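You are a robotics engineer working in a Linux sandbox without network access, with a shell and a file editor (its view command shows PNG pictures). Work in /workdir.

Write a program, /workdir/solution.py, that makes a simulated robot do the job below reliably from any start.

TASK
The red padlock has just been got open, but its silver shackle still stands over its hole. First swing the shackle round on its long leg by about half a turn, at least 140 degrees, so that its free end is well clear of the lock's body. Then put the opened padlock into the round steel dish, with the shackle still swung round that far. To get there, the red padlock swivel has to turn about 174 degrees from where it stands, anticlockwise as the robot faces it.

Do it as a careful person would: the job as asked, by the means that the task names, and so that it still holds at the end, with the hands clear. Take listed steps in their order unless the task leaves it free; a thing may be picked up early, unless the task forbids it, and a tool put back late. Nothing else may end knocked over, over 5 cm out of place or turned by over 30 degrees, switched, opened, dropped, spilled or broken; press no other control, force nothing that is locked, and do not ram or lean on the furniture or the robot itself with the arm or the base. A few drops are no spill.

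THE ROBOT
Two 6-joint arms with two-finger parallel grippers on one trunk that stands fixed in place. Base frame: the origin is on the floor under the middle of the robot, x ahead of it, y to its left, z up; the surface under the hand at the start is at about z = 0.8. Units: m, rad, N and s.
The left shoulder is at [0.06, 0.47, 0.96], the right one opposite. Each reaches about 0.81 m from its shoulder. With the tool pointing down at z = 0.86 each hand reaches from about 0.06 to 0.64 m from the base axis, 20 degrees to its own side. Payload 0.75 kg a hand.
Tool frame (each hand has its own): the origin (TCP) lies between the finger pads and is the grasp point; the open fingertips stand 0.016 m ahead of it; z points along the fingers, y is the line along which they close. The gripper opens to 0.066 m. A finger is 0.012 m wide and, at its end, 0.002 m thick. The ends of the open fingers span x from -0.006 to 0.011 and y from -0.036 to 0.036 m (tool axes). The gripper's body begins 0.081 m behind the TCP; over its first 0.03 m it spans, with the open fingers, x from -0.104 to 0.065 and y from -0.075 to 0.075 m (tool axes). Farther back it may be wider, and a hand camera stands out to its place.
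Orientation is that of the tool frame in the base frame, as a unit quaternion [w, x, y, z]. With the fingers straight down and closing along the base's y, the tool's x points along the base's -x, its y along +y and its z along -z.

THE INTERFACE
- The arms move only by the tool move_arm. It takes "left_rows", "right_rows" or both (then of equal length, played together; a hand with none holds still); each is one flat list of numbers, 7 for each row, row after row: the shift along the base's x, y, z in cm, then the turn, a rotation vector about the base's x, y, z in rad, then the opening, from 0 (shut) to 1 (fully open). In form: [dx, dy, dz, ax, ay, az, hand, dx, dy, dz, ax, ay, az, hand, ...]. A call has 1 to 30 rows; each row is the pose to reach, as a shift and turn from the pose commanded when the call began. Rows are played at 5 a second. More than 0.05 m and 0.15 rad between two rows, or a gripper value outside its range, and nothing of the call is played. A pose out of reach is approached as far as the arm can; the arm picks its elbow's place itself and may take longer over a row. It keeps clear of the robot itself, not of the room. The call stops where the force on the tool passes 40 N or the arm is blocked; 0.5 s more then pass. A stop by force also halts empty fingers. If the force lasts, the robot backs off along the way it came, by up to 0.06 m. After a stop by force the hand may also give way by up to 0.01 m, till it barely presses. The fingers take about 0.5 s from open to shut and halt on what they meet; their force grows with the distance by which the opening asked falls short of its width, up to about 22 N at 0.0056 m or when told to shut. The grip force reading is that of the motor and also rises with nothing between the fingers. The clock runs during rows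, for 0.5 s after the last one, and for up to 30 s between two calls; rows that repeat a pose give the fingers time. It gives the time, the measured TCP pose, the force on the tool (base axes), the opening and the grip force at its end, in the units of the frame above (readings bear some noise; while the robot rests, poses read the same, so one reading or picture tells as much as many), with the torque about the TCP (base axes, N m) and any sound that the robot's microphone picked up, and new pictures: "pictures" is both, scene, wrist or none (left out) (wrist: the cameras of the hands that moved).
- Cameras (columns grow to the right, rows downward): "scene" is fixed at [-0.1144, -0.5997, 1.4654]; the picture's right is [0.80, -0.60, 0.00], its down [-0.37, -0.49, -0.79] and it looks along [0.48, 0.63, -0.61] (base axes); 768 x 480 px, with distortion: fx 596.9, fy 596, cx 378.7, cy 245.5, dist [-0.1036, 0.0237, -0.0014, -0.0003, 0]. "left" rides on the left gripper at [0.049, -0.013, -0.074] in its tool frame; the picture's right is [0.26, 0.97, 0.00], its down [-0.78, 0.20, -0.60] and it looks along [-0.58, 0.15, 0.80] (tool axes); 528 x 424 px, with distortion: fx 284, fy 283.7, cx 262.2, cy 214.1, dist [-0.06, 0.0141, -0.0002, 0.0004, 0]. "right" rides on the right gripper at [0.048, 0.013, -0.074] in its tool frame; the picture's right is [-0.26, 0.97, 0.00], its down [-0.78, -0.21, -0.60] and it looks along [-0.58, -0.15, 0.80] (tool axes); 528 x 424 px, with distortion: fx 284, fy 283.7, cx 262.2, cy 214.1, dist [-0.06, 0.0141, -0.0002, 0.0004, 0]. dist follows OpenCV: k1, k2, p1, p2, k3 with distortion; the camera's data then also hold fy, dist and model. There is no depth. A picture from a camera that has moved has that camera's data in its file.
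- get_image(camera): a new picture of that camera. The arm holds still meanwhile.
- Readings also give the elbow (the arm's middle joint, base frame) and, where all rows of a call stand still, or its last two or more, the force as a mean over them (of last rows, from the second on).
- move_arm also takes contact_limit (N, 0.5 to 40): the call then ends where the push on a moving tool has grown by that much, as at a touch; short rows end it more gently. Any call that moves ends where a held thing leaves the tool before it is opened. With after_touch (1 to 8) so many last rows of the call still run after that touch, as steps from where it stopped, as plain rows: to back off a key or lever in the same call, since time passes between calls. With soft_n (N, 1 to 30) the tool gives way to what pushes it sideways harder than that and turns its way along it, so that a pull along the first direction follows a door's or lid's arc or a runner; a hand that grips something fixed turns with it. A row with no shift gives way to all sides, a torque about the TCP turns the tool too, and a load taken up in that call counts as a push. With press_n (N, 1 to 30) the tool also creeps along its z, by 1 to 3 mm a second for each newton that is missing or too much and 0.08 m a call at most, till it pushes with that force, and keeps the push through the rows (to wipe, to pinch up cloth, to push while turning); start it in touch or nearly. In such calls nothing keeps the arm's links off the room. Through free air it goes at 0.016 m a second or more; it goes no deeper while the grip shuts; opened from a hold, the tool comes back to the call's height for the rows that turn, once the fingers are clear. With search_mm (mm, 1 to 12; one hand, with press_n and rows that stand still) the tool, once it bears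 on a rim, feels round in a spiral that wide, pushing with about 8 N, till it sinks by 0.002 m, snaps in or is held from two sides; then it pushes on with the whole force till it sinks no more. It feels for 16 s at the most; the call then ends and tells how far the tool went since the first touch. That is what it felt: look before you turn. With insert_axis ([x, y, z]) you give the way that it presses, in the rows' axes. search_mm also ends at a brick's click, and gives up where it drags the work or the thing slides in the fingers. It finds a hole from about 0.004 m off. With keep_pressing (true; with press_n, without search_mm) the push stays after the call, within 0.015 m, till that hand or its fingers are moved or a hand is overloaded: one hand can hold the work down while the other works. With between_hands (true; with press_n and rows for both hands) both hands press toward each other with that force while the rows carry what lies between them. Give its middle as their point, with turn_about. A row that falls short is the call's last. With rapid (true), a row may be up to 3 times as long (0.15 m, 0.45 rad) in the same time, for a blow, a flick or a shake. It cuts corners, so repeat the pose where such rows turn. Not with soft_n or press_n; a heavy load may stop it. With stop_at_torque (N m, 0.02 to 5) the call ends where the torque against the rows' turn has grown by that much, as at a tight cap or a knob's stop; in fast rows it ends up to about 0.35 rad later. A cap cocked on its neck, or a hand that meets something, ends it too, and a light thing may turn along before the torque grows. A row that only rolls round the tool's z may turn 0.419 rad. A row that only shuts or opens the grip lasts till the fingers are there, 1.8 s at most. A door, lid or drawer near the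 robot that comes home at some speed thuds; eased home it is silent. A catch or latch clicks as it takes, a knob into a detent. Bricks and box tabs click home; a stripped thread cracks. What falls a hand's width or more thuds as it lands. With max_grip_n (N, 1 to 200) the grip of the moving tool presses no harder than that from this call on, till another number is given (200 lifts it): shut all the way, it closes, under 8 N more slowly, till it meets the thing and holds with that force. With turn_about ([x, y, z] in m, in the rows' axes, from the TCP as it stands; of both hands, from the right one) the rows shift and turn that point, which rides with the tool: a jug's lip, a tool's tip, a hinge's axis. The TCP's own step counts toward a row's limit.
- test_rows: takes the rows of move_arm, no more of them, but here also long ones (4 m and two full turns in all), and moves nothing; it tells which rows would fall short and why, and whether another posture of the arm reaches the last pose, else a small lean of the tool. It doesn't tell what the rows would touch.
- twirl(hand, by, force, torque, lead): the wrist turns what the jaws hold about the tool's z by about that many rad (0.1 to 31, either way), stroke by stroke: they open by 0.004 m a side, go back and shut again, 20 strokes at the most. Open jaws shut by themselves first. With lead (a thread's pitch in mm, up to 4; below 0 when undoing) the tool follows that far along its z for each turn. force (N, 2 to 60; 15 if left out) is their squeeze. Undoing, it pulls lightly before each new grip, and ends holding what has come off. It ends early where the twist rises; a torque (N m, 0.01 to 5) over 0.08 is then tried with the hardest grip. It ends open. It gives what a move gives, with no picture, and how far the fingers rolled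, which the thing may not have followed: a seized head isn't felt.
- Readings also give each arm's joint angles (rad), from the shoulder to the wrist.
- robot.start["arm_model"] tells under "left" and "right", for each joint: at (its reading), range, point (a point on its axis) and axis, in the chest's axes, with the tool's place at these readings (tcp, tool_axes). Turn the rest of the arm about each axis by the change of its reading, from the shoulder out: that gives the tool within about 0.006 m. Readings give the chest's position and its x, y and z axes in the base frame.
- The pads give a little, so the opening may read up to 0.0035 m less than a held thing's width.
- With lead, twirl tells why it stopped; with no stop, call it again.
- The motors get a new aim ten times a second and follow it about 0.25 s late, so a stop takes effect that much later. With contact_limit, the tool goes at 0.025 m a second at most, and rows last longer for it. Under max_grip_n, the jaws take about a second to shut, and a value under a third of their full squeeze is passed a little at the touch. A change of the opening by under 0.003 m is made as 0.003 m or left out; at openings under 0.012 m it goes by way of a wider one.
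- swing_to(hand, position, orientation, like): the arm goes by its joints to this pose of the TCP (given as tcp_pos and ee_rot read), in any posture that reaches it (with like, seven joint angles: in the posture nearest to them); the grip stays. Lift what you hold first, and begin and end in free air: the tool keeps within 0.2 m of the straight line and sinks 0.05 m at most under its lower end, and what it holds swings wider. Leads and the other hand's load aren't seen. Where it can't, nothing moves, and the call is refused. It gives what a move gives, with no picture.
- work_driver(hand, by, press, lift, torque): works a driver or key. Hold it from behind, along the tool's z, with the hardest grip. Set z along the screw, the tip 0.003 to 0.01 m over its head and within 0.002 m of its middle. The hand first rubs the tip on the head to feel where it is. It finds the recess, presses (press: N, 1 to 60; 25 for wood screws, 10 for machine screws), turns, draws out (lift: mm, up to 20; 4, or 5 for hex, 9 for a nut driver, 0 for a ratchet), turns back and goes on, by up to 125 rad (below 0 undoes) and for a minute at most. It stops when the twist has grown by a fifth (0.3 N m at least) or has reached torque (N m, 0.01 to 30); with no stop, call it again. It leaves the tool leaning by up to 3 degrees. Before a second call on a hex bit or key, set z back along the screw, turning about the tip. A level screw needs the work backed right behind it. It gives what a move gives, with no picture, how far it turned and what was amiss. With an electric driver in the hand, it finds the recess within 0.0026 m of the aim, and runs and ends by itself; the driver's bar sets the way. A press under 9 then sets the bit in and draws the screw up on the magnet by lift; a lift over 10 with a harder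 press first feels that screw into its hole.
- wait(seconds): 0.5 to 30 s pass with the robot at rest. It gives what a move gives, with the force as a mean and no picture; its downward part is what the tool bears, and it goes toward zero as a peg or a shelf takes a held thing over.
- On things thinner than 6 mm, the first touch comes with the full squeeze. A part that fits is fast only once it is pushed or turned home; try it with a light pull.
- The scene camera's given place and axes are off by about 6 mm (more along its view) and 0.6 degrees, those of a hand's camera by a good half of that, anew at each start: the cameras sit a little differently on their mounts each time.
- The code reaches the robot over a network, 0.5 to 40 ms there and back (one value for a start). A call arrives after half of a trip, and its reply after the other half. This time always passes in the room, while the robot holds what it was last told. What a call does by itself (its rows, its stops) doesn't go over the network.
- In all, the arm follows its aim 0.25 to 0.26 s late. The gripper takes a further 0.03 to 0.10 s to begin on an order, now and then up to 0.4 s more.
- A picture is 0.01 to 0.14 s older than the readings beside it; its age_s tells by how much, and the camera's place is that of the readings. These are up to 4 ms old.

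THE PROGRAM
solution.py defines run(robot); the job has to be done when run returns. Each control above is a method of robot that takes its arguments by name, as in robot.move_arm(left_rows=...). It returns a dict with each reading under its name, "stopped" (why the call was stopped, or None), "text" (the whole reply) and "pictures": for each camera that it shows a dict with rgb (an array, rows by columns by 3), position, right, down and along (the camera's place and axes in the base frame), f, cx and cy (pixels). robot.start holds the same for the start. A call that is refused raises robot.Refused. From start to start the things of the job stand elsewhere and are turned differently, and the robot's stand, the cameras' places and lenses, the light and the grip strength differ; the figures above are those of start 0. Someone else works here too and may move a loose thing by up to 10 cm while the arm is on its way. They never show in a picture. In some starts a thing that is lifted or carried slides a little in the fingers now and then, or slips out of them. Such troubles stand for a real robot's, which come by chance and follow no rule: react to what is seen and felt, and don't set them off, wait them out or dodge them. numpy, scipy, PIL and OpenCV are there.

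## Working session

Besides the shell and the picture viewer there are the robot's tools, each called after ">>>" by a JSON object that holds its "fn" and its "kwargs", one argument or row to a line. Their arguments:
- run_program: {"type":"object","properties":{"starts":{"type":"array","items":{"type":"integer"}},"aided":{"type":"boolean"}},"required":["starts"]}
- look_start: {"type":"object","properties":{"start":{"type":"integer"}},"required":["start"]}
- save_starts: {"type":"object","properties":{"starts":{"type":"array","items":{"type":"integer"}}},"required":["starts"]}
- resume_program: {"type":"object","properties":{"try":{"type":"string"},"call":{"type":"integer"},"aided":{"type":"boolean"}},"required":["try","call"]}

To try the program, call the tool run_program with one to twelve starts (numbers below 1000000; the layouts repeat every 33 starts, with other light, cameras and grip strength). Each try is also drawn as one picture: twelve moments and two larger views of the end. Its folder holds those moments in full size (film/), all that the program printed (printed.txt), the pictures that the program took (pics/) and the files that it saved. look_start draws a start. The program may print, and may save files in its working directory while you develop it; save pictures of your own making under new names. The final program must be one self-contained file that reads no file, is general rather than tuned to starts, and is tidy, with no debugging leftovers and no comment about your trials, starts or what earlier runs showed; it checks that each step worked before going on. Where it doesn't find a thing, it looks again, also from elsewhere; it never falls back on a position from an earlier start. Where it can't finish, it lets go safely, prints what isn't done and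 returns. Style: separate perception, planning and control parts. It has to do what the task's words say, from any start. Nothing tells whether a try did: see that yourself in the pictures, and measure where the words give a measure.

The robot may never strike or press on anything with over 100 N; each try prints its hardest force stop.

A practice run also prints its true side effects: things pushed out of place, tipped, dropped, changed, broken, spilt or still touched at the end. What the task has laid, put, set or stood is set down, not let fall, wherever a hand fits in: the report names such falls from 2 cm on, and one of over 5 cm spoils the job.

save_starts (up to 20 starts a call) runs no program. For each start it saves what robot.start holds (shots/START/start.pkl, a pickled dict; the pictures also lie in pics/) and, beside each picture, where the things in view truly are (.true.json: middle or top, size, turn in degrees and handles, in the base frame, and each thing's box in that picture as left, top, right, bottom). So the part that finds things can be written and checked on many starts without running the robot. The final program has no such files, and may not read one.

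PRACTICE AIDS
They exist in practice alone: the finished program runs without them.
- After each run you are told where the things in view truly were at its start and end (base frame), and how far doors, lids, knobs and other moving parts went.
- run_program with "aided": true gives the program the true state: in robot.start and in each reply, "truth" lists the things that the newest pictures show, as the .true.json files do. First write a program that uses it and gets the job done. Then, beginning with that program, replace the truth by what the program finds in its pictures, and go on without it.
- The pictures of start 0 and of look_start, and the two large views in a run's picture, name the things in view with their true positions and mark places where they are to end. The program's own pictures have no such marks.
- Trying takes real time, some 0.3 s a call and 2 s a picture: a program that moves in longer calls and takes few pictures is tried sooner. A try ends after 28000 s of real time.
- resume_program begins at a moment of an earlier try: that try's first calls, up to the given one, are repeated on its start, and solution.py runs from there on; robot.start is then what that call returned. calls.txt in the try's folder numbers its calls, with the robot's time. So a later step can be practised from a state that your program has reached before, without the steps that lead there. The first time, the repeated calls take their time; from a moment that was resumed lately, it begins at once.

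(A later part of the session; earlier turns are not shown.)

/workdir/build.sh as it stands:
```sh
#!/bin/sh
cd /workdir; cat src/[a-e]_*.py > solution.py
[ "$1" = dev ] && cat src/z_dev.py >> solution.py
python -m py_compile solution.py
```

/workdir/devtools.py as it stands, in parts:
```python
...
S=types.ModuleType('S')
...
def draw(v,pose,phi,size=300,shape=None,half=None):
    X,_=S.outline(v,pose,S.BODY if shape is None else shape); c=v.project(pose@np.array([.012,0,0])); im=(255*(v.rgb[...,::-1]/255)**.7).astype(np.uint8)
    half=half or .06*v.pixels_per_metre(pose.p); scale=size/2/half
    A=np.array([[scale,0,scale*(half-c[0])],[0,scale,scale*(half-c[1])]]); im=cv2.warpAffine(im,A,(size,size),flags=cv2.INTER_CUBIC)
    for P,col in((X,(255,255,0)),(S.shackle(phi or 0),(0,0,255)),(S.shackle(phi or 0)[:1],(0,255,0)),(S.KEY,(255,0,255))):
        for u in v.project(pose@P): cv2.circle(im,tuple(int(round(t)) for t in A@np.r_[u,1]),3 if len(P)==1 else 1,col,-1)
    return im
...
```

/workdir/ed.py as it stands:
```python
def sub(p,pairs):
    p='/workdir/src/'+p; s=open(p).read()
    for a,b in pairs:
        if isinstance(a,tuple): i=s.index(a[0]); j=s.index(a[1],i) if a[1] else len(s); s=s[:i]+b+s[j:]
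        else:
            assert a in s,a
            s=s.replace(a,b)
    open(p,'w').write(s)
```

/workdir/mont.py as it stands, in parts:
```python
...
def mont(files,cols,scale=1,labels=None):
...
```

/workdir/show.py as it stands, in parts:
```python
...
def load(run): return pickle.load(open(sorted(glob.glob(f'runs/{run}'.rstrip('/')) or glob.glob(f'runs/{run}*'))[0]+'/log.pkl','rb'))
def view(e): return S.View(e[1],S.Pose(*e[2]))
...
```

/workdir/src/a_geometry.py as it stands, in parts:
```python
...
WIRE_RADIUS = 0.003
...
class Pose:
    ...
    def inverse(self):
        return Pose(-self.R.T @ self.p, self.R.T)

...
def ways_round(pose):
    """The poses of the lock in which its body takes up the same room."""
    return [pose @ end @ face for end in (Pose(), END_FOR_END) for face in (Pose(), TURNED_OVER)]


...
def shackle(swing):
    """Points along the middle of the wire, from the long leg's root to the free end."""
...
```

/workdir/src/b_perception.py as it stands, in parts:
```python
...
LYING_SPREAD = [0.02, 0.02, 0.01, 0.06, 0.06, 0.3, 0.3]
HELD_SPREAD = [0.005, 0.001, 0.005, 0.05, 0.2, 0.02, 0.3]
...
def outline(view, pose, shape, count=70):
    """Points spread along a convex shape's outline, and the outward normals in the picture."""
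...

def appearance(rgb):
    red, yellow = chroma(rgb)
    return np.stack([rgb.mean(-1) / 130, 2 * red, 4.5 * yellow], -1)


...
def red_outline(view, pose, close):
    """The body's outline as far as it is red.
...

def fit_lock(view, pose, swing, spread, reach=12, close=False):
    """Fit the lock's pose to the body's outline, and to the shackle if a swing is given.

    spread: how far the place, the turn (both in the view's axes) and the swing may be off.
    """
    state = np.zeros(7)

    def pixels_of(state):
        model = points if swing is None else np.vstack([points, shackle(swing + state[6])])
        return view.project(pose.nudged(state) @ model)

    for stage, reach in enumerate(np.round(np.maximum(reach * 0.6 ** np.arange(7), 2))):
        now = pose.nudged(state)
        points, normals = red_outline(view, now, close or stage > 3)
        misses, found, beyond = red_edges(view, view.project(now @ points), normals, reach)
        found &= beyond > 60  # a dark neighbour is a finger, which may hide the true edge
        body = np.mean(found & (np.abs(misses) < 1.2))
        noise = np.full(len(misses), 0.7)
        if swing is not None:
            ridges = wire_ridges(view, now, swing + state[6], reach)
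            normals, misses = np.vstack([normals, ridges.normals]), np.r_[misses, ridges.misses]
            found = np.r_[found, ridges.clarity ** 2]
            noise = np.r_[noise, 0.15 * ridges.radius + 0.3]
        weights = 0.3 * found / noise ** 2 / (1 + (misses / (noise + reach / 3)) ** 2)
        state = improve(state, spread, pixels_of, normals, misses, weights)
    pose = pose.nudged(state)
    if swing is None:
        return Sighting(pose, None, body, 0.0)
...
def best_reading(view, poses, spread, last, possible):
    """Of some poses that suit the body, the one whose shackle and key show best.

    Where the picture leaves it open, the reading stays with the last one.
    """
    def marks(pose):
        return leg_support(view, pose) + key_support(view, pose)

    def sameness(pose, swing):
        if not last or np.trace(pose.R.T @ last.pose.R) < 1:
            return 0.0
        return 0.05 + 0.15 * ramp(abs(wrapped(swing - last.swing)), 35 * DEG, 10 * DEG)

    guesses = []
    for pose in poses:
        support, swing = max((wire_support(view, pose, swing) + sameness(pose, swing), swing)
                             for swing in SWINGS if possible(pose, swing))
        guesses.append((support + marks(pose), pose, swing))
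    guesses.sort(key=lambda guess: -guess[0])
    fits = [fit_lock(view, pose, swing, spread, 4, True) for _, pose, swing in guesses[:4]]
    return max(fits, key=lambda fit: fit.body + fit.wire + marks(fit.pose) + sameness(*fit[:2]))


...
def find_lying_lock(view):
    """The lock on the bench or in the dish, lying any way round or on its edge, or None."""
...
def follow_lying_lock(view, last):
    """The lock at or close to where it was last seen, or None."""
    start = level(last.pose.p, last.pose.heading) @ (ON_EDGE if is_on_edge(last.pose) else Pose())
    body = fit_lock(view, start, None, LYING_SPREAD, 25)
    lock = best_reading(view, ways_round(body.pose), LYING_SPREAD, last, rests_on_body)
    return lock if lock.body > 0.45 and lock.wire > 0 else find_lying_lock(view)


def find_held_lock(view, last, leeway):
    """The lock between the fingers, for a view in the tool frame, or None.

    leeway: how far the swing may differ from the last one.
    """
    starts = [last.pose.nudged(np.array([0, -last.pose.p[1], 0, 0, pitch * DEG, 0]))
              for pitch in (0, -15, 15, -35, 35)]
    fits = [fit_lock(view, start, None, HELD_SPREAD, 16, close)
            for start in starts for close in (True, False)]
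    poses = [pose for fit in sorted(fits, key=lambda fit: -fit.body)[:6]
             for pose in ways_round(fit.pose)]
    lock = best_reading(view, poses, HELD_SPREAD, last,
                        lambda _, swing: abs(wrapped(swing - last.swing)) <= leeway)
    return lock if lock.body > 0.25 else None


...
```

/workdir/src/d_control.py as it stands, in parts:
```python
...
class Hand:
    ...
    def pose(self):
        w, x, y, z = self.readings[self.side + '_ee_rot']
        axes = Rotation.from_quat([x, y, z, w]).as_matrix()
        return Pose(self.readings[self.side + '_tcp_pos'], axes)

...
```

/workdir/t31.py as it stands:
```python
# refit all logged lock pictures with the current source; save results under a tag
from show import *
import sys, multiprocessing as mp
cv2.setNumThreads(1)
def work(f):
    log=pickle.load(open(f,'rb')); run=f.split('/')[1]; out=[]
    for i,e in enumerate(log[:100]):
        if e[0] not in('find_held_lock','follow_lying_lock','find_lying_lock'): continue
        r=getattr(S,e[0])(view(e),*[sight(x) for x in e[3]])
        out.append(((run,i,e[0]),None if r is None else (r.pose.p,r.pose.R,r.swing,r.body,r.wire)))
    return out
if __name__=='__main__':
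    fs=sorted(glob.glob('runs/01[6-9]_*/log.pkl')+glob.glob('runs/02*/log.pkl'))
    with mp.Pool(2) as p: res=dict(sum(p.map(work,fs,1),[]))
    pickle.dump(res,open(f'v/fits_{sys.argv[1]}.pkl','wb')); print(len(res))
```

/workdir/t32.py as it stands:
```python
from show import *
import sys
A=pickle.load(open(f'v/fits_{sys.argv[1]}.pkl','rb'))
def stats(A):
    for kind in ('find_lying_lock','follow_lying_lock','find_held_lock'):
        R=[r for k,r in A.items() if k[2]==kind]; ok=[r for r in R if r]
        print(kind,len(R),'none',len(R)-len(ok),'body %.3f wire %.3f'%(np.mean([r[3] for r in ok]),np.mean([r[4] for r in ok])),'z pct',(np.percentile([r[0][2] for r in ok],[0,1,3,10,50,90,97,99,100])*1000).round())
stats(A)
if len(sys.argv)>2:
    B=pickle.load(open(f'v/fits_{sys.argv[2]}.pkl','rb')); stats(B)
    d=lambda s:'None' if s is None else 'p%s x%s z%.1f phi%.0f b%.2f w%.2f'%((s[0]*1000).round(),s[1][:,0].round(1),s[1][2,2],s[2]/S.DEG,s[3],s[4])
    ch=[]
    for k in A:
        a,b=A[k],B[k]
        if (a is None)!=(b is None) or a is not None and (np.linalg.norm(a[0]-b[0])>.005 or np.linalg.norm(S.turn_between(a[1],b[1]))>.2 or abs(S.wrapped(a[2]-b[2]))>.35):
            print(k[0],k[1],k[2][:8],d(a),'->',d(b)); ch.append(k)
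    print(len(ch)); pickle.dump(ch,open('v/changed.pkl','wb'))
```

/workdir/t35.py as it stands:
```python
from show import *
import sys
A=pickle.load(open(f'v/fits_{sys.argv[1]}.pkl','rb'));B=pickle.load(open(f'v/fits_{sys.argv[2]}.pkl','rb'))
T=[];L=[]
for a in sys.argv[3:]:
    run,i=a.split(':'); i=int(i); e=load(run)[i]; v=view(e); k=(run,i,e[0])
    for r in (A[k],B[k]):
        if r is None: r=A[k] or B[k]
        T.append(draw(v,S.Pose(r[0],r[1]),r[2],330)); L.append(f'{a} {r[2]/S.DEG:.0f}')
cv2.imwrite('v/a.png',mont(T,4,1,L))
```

```bash
cd /workdir && cp -r src v/src_030 && python - <<'E'
from ed import sub
sub('b_perception.py',[('''def appearance(rgb):''','''def hidden_by_wire(view, pose, swing, points):
    sight = pose.inverse() @ view.pose.p - points
    sight /= np.linalg.norm(sight, axis=1, keepdims=True)
    ahead = shackle(swing) - points[:, None]
    along = (ahead * sight[:, None]).sum(-1)
    aside = np.linalg.norm(ahead - along[..., None] * sight[:, None], axis=-1)
    return ((along > 0) & (aside < 1.6 * WIRE_RADIUS)).any(1)


def appearance(rgb):'''),
('''def fit_lock(view, pose, swing, spread, reach=12, close=False):
    """Fit the lock's pose to the body's outline, and to the shackle if a swing is given.
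''','''def fit_lock(view, pose, swing, spread, reach=12, close=False, cover=None):
    """Fit the lock's pose to the body's outline, and to the shackle if a swing is given.
'''),
('''        body = np.mean(found & (np.abs(misses) < 1.2))
''','''        body = np.mean(found & (np.abs(misses) < 1.2))
        if swing is not None or cover is not None:
            found &= ~hidden_by_wire(view, now, cover if swing is None else swing + state[6], points)
'''),
('''    body = fit_lock(view, start, None, LYING_SPREAD, 25)
''','''    start = max(ways_round(start), key=lambda pose: np.trace(pose.R.T @ last.pose.R))
    body = fit_lock(view, start, None, LYING_SPREAD, 25, cover=last.swing)
'''),
('fits = [fit_lock(view, start, None, HELD_SPREAD, 16, close)','fits = [fit_lock(view, start, None, HELD_SPREAD, 16, close, last.swing)')])
E
cat > t33.py <<'E'
from show import *
import sys
log=load(sys.argv[1]); T=[]
def args(e):
    a=[sight(x) if isinstance(x,tuple) else x for x in e[3]]
    return a+[np.pi] if e[0]=='find_held_lock' and len(a)==1 else a
for i in map(int,sys.argv[2:]):
    e=log[i]; v=view(e); r=getattr(S,e[0])(v,*args(e))
    print(i,e[0],None if r is None else ((r.pose.p*1000).round(),round(r.swing/S.DEG),round(r.body,2),round(r.wire,2)))
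    if r: T.append(draw(v,r.pose,r.swing,330))
cv2.imwrite('v/a.png',mont(T,4,1,sys.argv[2:]))
E
./build.sh; head -12 devtools.py; OMP_NUM_THREADS=1 python t33.py 030_start103 29 31 32 34 36 38 39 42 46 47 48 49
```

```text
import types,glob,pickle,json,numpy as np,cv2,time
np.set_printoptions(precision=4,suppress=True,linewidth=170)
S=types.ModuleType('S')
exec(compile(''.join(open(f).read() for f in sorted(glob.glob('src/[a-e]_*.py'))),'solution_src','exec'),S.__dict__)
from mont import mont
def tool_pose(r,h):
    q=r[h+'_ee_rot']; return S.Pose(r[h+'_tcp_pos'],S.Rotation.from_quat([*q[1:],q[0]]).as_matrix())
def draw(v,pose,phi,size=300,shape=None,half=None):
    X,_=S.outline(v,pose,S.BODY if shape is None else shape); c=v.project(pose@np.array([.012,0,0])); im=(255*(v.rgb[...,::-1]/255)**.7).astype(np.uint8)
    half=half or .06*v.pixels_per_metre(pose.p); scale=size/2/half
    A=np.array([[scale,0,scale*(half-c[0])],[0,scale,scale*(half-c[1])]]); im=cv2.warpAffine(im,A,(size,size),flags=cv2.INTER_CUBIC)
    for P,col in((X,(255,255,0)),(S.shackle(phi or 0),(0,0,255)),(S.shackle(phi or 0)[:1],(0,255,0)),(S.KEY,(255,0,255))):
29 find_lying_lock (array([ 327., -178.,  823.]), 97, np.float64(0.71), np.float64(0.52))
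31 follow_lying_lock (array([ 330., -182.,  816.]), 100, np.float64(0.64), np.float64(0.6))
32 follow_lying_lock (array([ 326., -183.,  815.]), 102, np.float64(0.56), np.float64(0.68))
34 follow_lying_lock (array([ 314., -173.,  807.]), 158, np.float64(0.53), np.float64(0.37))
36 follow_lying_lock (array([ 326., -182.,  817.]), 107, np.float64(0.61), np.float64(0.48))
38 follow_lying_lock (array([ 323., -183.,  817.]), 100, np.float64(0.51), np.float64(0.59))
39 find_held_lock (array([-1.,  0., 11.]), 90, np.float64(0.39), np.float64(0.49))
42 find_lying_lock (array([ 336., -168.,  822.]), 98, np.float64(0.79), np.float64(0.54))
46 follow_lying_lock (array([ 334., -172.,  817.]), 100, np.float64(0.5), np.float64(0.67))
47 follow_lying_lock None
48 follow_lying_lock (array([ 335., -167.,  820.]), 97, np.float64(0.41), np.float64(0.52))
49 find_held_lock (array([ 6.,  0., 10.]), 95, np.float64(0.4), np.float64(0.66))
```

View /workdir/v/a.png

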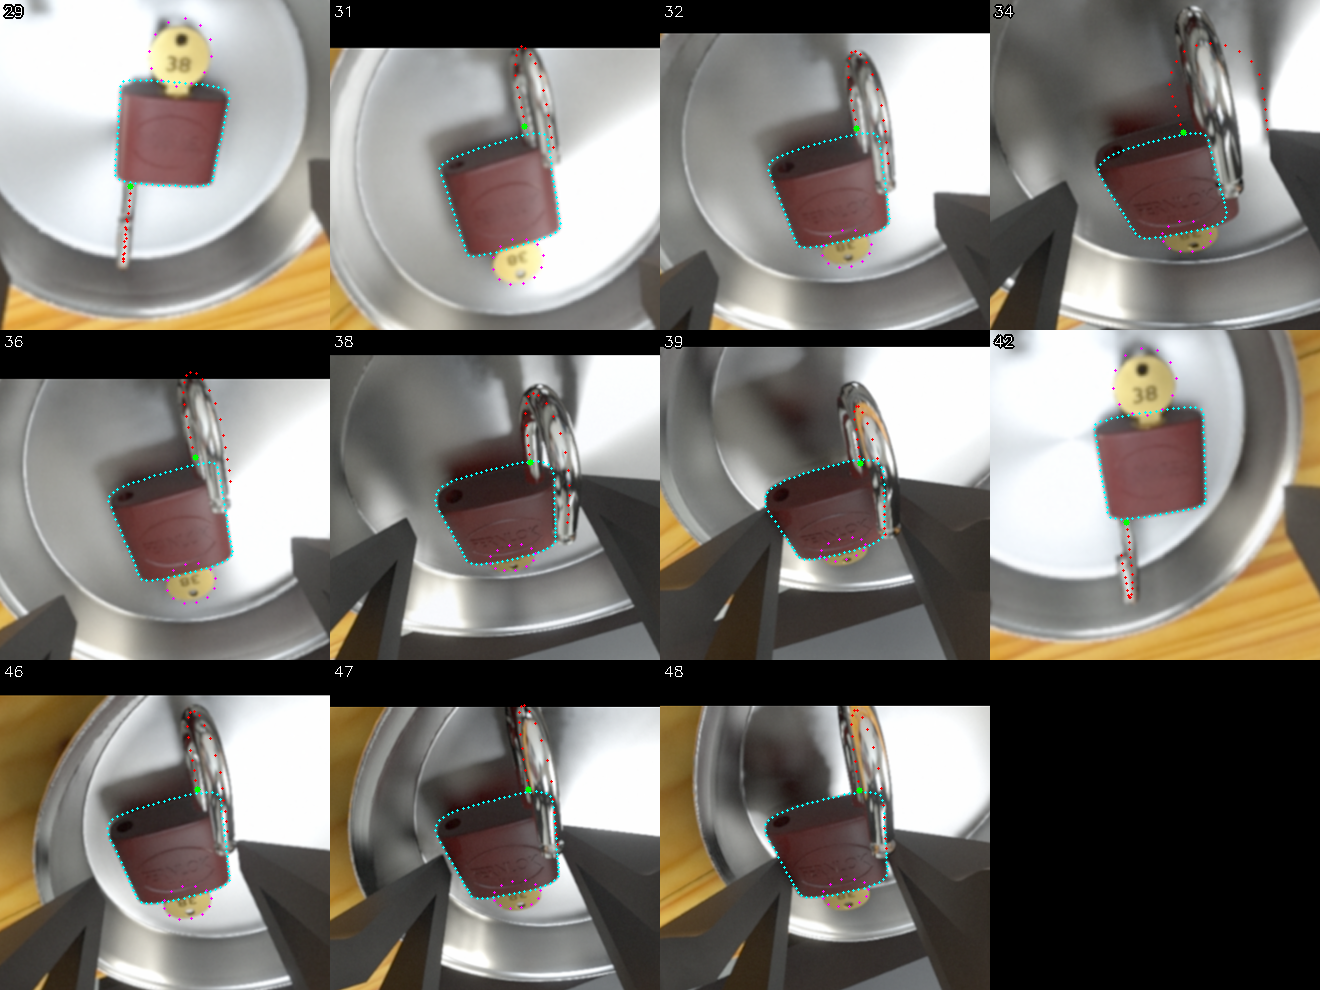

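```bash
cd /workdir && python - <<'E'
from ed import sub
sub('b_perception.py',[('''        points, normals = red_outline(view, now, close or stage > 3)
''','''        points, normals = red_outline(view, now, close or stage > 3)
        if cover is not None:
            shown = ~hidden_by_wire(view, now, cover + state[6], points)
            points, normals = points[shown], normals[shown]
'''),
('''        if swing is not None or cover is not None:
            found &= ~hidden_by_wire(view, now, cover if swing is None else swing + state[6], points)
''',''),
('''    spread: how far the place, the turn (both in the view's axes) and the swing may be off.
''','''    spread: how far the place, the turn (both in the view's axes) and the swing may be off.
    cover: the swing of a shackle that may hide some of the outline.
'''),
('fit_lock(view, pose, swing, spread, 4, True) for','fit_lock(view, pose, swing, spread, 4, True, swing) for')])
E
sed -i 's/r=getattr(S,e\[0\])(view(e),\*\[sight(x) for x in e\[3\]\])/a=[sight(x) if isinstance(x,tuple) else x for x in e[3]]; r=getattr(S,e[0])(view(e),*(a+[np.pi] if e[0]=="find_held_lock" and len(a)==1 else a))/; s#runs/02\*/log.pkl#runs/0[23]*/log.pkl#' t31.py
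export OMP_NUM_THREADS=1; python t33.py 030_start103 31 32 34 36 38 39 46 47 48 49; time python t31.py cover
```

```text
31 follow_lying_lock (array([ 330., -182.,  816.]), 100, np.float64(0.73), np.float64(0.6))
32 follow_lying_lock (array([ 326., -183.,  815.]), 102, np.float64(0.65), np.float64(0.68))
34 follow_lying_lock (array([ 314., -173.,  807.]), 158, np.float64(0.53), np.float64(0.37))
36 follow_lying_lock (array([ 326., -182.,  817.]), 107, np.float64(0.69), np.float64(0.48))
38 follow_lying_lock (array([ 323., -183.,  817.]), 100, np.float64(0.55), np.float64(0.59))
39 find_held_lock (array([-1.,  0., 11.]), 90, np.float64(0.51), np.float64(0.49))
46 follow_lying_lock (array([ 334., -172.,  817.]), 100, np.float64(0.61), np.float64(0.67))
47 follow_lying_lock (array([ 330., -167.,  814.]), 101, np.float64(0.46), np.float64(0.4))
48 follow_lying_lock (array([ 335., -167.,  820.]), 97, np.float64(0.53), np.float64(0.55))
49 find_held_lock (array([ 6.,  0., 10.]), 95, np.float64(0.53), np.float64(0.66))
1398
real	3m39.468s
user	7m7.113s
sys	0m3.828s
```

```bash
cd /workdir && OMP_NUM_THREADS=1 python t32.py steel cover | cut -c1-210
```

```text
find_lying_lock 208 none 5 body 0.733 wire 0.745 z pct [757. 761. 766. 773. 808. 823. 825. 828. 830.]
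follow_lying_lock 789 none 0 body 0.714 wire 0.823 z pct [794. 800. 801. 802. 807. 821. 823. 825. 827.]
find_held_lock 293 none 0 body 0.659 wire 0.787 z pct [ 7.  9.  9.  9. 10. 12. 13. 14. 17.]
find_lying_lock 216 none 6 body 0.753 wire 0.750 z pct [728. 761. 764. 773. 808. 823. 825. 828. 830.]
follow_lying_lock 856 none 0 body 0.741 wire 0.824 z pct [794. 800. 801. 802. 807. 821. 823. 825. 828.]
find_held_lock 326 none 0 body 0.698 wire 0.791 z pct [ 7.  9.  9. 10. 10. 12. 12. 14. 17.]
018_start64 27 find_lyi p[ 375. -102.  774.] x[-0.  -1.  -0.1] z-1.0 phi-138 b0.54 w0.17 -> p[404. -97. 728.] x[-1.   0.1  0. ] z0.9 phi72 b0.71 w0.06
018_start64 30 find_lyi p[ 377. -102.  773.] x[-0.  -1.  -0.1] z-1.0 phi-136 b0.47 w0.14 -> None
019_start70 34 follow_l p[401.  12. 806.] x[-0.  1. -0.] z0.1 phi80 b0.64 w0.38 -> p[401.  13. 805.] x[ 0. -1. -0.] z0.0 phi164 b0.97 w0.33
019_start70 46 follow_l p[401.  12. 806.] x[-0.  1. -0.] z0.0 phi80 b0.56 w0.32 -> p[401.  11. 808.] x[ 0. -1. -0.] z0.0 phi166 b0.94 w0.40
019_start70 64 follow_l p[401.  11. 807.] x[-0.  1. -0.] z0.1 phi79 b0.54 w0.30 -> p[401.  16. 803.] x[ 0. -1. -0.] z-0.1 phi-15 b0.95 w0.33
019_start70 72 follow_l p[401.  12. 807.] x[-0.  1. -0.] z0.0 phi82 b0.54 w0.34 -> p[401.  16. 803.] x[ 0. -1. -0.] z-0.0 phi-17 b0.83 w0.31
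019_start76 27 follow_l p[ 341. -332.  826.] x[ 1.  -0.1 -0. ] z1.0 phi154 b0.53 w0.21 -> p[ 341. -334.  826.] x[ 0.9 -0.3  0. ] z1.0 phi116 b0.80 w0.50
026_start70 6 find_lyi p[403.   7. 817.] x[-0.  1. -0.] z0.0 phi103 b0.41 w0.99 -> None
027_start64 49 find_hel p[ 7. -0.  9.] x[ 1.   0.  -0.3] z-1.0 phi107 b0.46 w0.54 -> p[ 7. -0.  9.] x[ 1.   0.  -0.3] z-1.0 phi179 b0.46 w0.57
028_start64 20 find_lyi None -> p[429. -41. 810.] x[-0.4 -0.9  0.2] z0.9 phi148 b0.49 w0.46
028_start64 32 follow_l p[434. -37. 807.] x[-0.5 -0.8  0.3] z0.9 phi174 b0.70 w0.71 -> p[435. -34. 803.] x[-0.5 -0.8  0.2] z0.9 phi112 b0.70 w0.28
029_start64 34 follow_l p[ 366. -150.  816.] x[-0.4  0.9  0. ] z1.0 phi-177 b0.61 w0.95 -> p[ 365. -149.  816.] x[-0.4  0.9 -0. ] z1.0 phi159 b0.59 w0.92
029_start64 54 follow_l p[ 363. -144.  821.] x[-0.4  0.9  0. ] z1.0 phi159 b0.70 w1.03 -> p[ 363. -144.  820.] x[-0.4  0.9  0. ] z1.0 phi-176 b0.71 w1.03
029_start64 77 follow_l p[ 368. -153.  819.] x[-0.4  0.9  0.2] z1.0 phi108 b0.53 w0.43 -> p[ 372. -161.  809.] x[-0.4  0.9 -0. ] z1.0 phi-179 b0.51 w0.50
029_start64 81 follow_l p[ 367. -151.  820.] x[-0.4  0.9  0.1] z1.0 phi133 b0.56 w0.37 -> p[ 367. -151.  820.] x[-0.4  0.9  0.1] z1.0 phi-173 b0.54 w0.38
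029_start64 82 follow_l p[ 374. -170.  801.] x[-0.4  0.9 -0. ] z1.0 phi106 b0.50 w0.38 -> p[ 373. -169.  802.] x[-0.4  0.9 -0. ] z-1.0 phi11 b0.57 w0.31
029_start64 83 follow_l p[ 373. -165.  806.] x[-0.4  0.9 -0. ] z1.0 phi105 b0.51 w0.36 -> p[ 373. -165.  805.] x[-0.4  0.9 -0. ] z-1.0 phi4 b0.60 w0.28
029_start64 85 follow_l p[ 373. -163.  807.] x[-0.4  0.9  0. ] z1.0 phi-165 b0.50 w0.32 -> p[ 373. -162.  807.] x[-0.4  0.9  0. ] z-1.0 phi6 b0.58 w0.33
029_start64 86 follow_l p[ 373. -164.  806.] x[-0.4  0.9  0. ] z1.0 phi105 b0.51 w0.29 -> p[ 373. -163.  807.] x[-0.4  0.9  0. ] z-1.0 phi11 b0.59 w0.37
19
```

```bash
cd /workdir && OMP_NUM_THREADS=1 python t35.py steel cover 018_start64:27 019_start70:34 019_start70:64 019_start76:27 026_start70:6 028_start64:32 029_start64:77 029_start64:83
```

```text
(no output)
```

View /workdir/v/a.png

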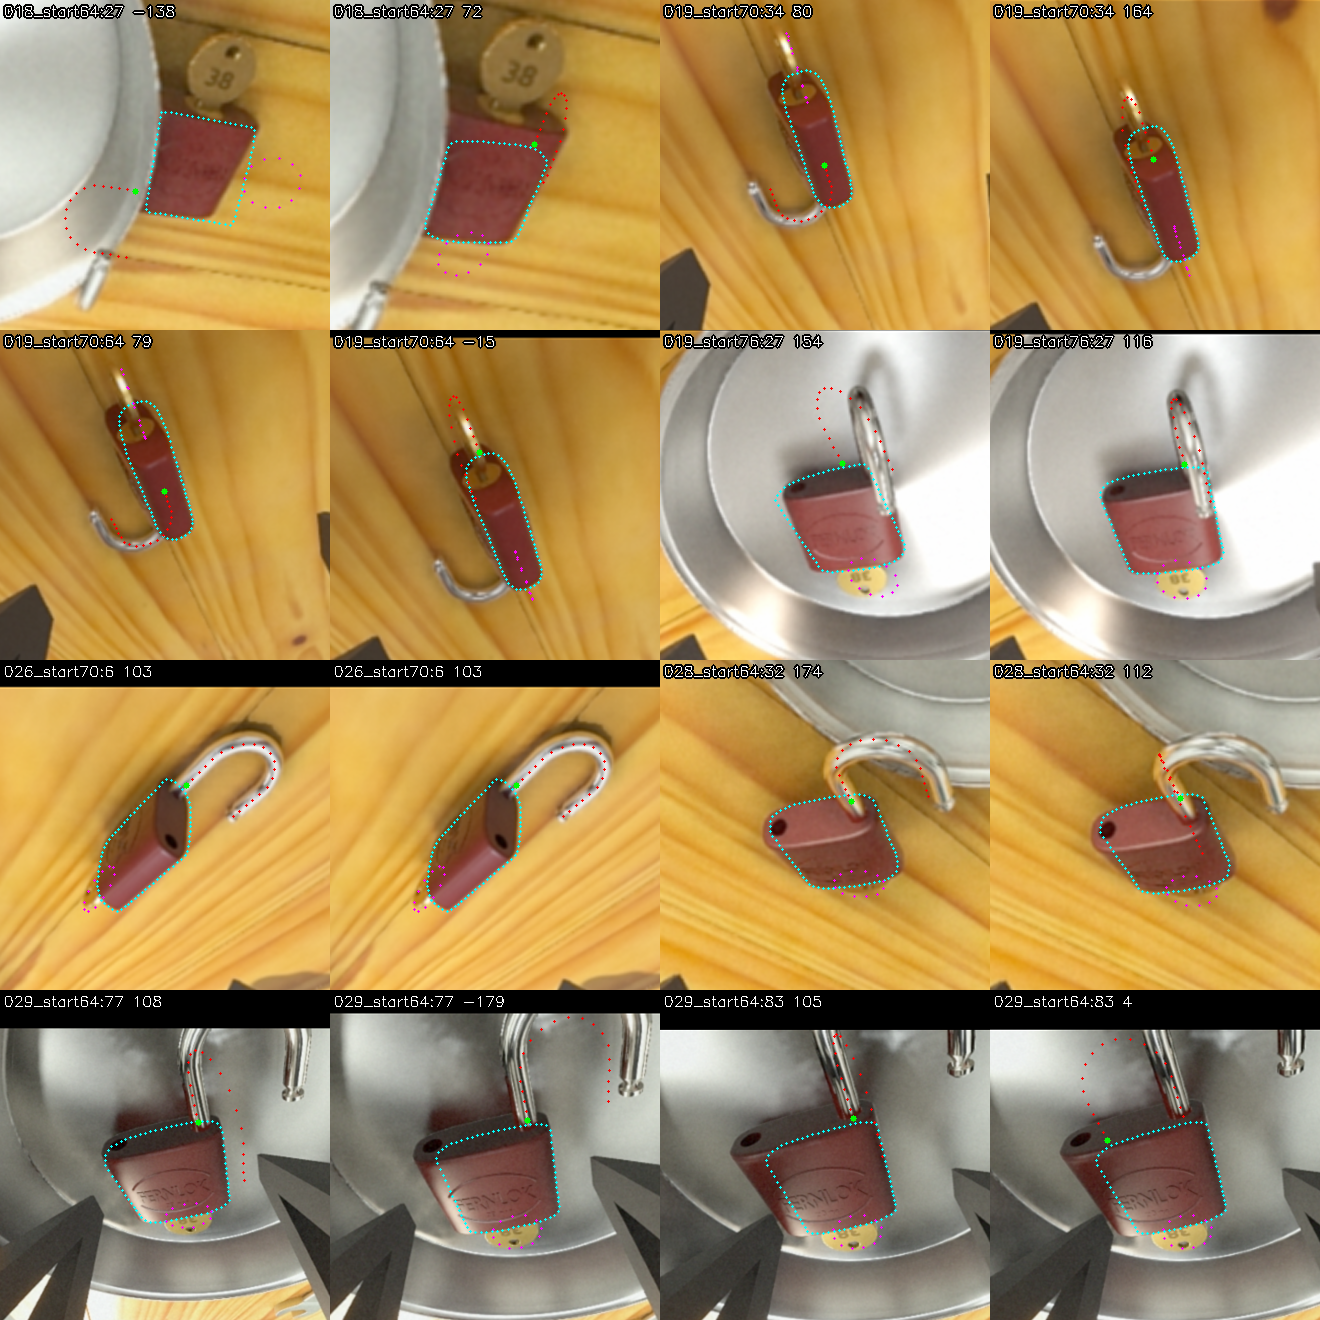

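```bash
cd /workdir && python - <<'E'
from ed import sub
sub('b_perception.py',[('''        if cover is not None:
            shown = ~hidden_by_wire(view, now, cover + state[6], points)
            points, normals = points[shown], normals[shown]
''',''),
('''        body = np.mean(found & (np.abs(misses) < 1.2))
''','''        body = np.mean(found & (np.abs(misses) < 1.2))
        if cover is not None:
            found &= ~hidden_by_wire(view, now, cover + state[6], points)
'''),
('lock.body > 0.45 and lock.wire > 0 else','lock.body > 0.35 and lock.wire > 0 else')])
E
export OMP_NUM_THREADS=1; python t33.py 030_start103 31 32 34 36 38 39 46 47 48 49; python t31.py cover2; python t32.py steel cover2 | cut -c1-210
```

```text
31 follow_lying_lock (array([ 330., -182.,  816.]), 100, np.float64(0.64), np.float64(0.6))
32 follow_lying_lock (array([ 326., -183.,  815.]), 102, np.float64(0.56), np.float64(0.68))
34 follow_lying_lock (array([ 314., -173.,  807.]), 158, np.float64(0.53), np.float64(0.37))
36 follow_lying_lock (array([ 326., -182.,  817.]), 107, np.float64(0.61), np.float64(0.48))
38 follow_lying_lock (array([ 323., -183.,  817.]), 100, np.float64(0.51), np.float64(0.59))
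39 find_held_lock (array([-1.,  0., 11.]), 90, np.float64(0.39), np.float64(0.49))
46 follow_lying_lock (array([ 334., -172.,  817.]), 100, np.float64(0.5), np.float64(0.67))
47 follow_lying_lock (array([ 330., -167.,  814.]), 101, np.float64(0.36), np.float64(0.4))
48 follow_lying_lock (array([ 335., -167.,  820.]), 97, np.float64(0.41), np.float64(0.55))
49 find_held_lock (array([ 6.,  0., 10.]), 95, np.float64(0.4), np.float64(0.66))
1398
find_lying_lock 208 none 5 body 0.733 wire 0.745 z pct [757. 761. 766. 773. 808. 823. 825. 828. 830.]
follow_lying_lock 789 none 0 body 0.714 wire 0.823 z pct [794. 800. 801. 802. 807. 821. 823. 825. 827.]
find_held_lock 293 none 0 body 0.659 wire 0.787 z pct [ 7.  9.  9.  9. 10. 12. 13. 14. 17.]
find_lying_lock 216 none 4 body 0.733 wire 0.748 z pct [728. 761. 765. 773. 808. 823. 825. 828. 830.]
follow_lying_lock 856 none 0 body 0.712 wire 0.824 z pct [794. 800. 801. 802. 807. 821. 823. 825. 864.]
find_held_lock 326 none 0 body 0.659 wire 0.791 z pct [ 7.  9.  9. 10. 10. 12. 12. 14. 17.]
017_start62 17 follow_l p[322. -12. 806.] x[-1.  -0.3  0.1] z1.0 phi179 b0.81 w0.42 -> p[330. -11. 798.] x[-0.9 -0.4 -0. ] z1.0 phi97 b0.37 w0.33
018_start64 27 find_lyi p[ 375. -102.  774.] x[-0.  -1.  -0.1] z-1.0 phi-138 b0.54 w0.17 -> p[404. -97. 728.] x[-1.   0.1  0. ] z0.9 phi72 b0.63 w0.06
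019_start76 27 follow_l p[ 341. -332.  826.] x[ 1.  -0.1 -0. ] z1.0 phi154 b0.53 w0.21 -> p[ 341. -334.  826.] x[ 0.9 -0.3  0. ] z1.0 phi116 b0.64 w0.50
027_start40 32 follow_l p[ 371. -159.  810.] x[1. 0. 0.] z-1.0 phi-160 b0.39 w0.63 -> p[ 367. -161.  819.] x[ 1.  0. -0.] z-1.0 phi179 b0.36 w0.62
027_start40 37 follow_l p[ 376. -161.  809.] x[ 1. -0. -0.] z1.0 phi179 b0.41 w0.86 -> p[ 374. -161.  815.] x[ 1.  -0.   0.1] z1.0 phi176 b0.39 w0.91
027_start40 38 follow_l p[ 372. -159.  813.] x[ 1. -0.  0.] z1.0 phi-178 b0.40 w0.69 -> p[ 372. -159.  813.] x[1. 0. 0.] z-1.0 phi-173 b0.40 w0.67
027_start64 28 follow_l p[370. -99. 814.] x[1.  0.2 0.1] z1.0 phi169 b0.61 w0.86 -> p[ 348. -103.  864.] x[1.  0.2 0.1] z1.0 phi-153 b0.36 w0.83
027_start64 49 find_hel p[ 7. -0.  9.] x[ 1.   0.  -0.3] z-1.0 phi107 b0.46 w0.54 -> p[ 7. -0.  9.] x[ 1.   0.  -0.3] z-1.0 phi179 b0.46 w0.57
028_start64 20 find_lyi None -> p[429. -41. 810.] x[-0.4 -0.9  0.2] z0.9 phi148 b0.43 w0.46
028_start64 32 follow_l p[434. -37. 807.] x[-0.5 -0.8  0.3] z0.9 phi174 b0.70 w0.71 -> p[435. -34. 803.] x[-0.5 -0.8  0.2] z0.9 phi112 b0.64 w0.28
029_start37 39 follow_l p[ 307. -150.  818.] x[ 1.   0.2 -0.1] z1.0 phi104 b0.43 w0.26 -> p[ 307. -150.  818.] x[ 1.   0.2 -0.1] z1.0 phi160 b0.43 w0.45
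029_start64 34 follow_l p[ 366. -150.  816.] x[-0.4  0.9  0. ] z1.0 phi-177 b0.61 w0.95 -> p[ 365. -149.  816.] x[-0.4  0.9 -0. ] z1.0 phi159 b0.59 w0.92
029_start64 54 follow_l p[ 363. -144.  821.] x[-0.4  0.9  0. ] z1.0 phi159 b0.70 w1.03 -> p[ 363. -144.  820.] x[-0.4  0.9  0. ] z1.0 phi-176 b0.71 w1.03
029_start64 77 follow_l p[ 368. -153.  819.] x[-0.4  0.9  0.2] z1.0 phi108 b0.53 w0.43 -> p[ 369. -155.  817.] x[ 0.5 -0.9 -0.2] z1.0 phi-177 b0.36 w0.50
029_start64 81 follow_l p[ 367. -151.  820.] x[-0.4  0.9  0.1] z1.0 phi133 b0.56 w0.37 -> p[ 367. -151.  820.] x[-0.4  0.9  0.1] z1.0 phi-173 b0.54 w0.38
15
```

```bash
cd /workdir && python - <<'E'
from ed import sub
sub('b_perception.py',[('''    return lock if lock.body > 0.35 and lock.wire > 0 else find_lying_lock(view)
''','''    if lock.body > 0.45 and lock.wire > 0:
        return lock
    return find_lying_lock(view) or (lock if lock.body > 0.35 and lock.wire > 0.3 else None)
''')])
E
export OMP_NUM_THREADS=1; python t33.py 030_start103 47 48; python t33.py 017_start62 17;  python t33.py 027_start64 28; ./build.sh dev; awk 'length>100' src/[a-e]_*.py
```

```text
47 follow_lying_lock (array([ 330., -167.,  814.]), 101, np.float64(0.36), np.float64(0.4))
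48 follow_lying_lock (array([ 335., -167.,  820.]), 97, np.float64(0.41), np.float64(0.52))
17 follow_lying_lock (array([322., -12., 806.]), 179, np.float64(0.81), np.float64(0.42))
28 follow_lying_lock (array([370., -99., 814.]), 169, np.float64(0.61), np.float64(0.86))
```

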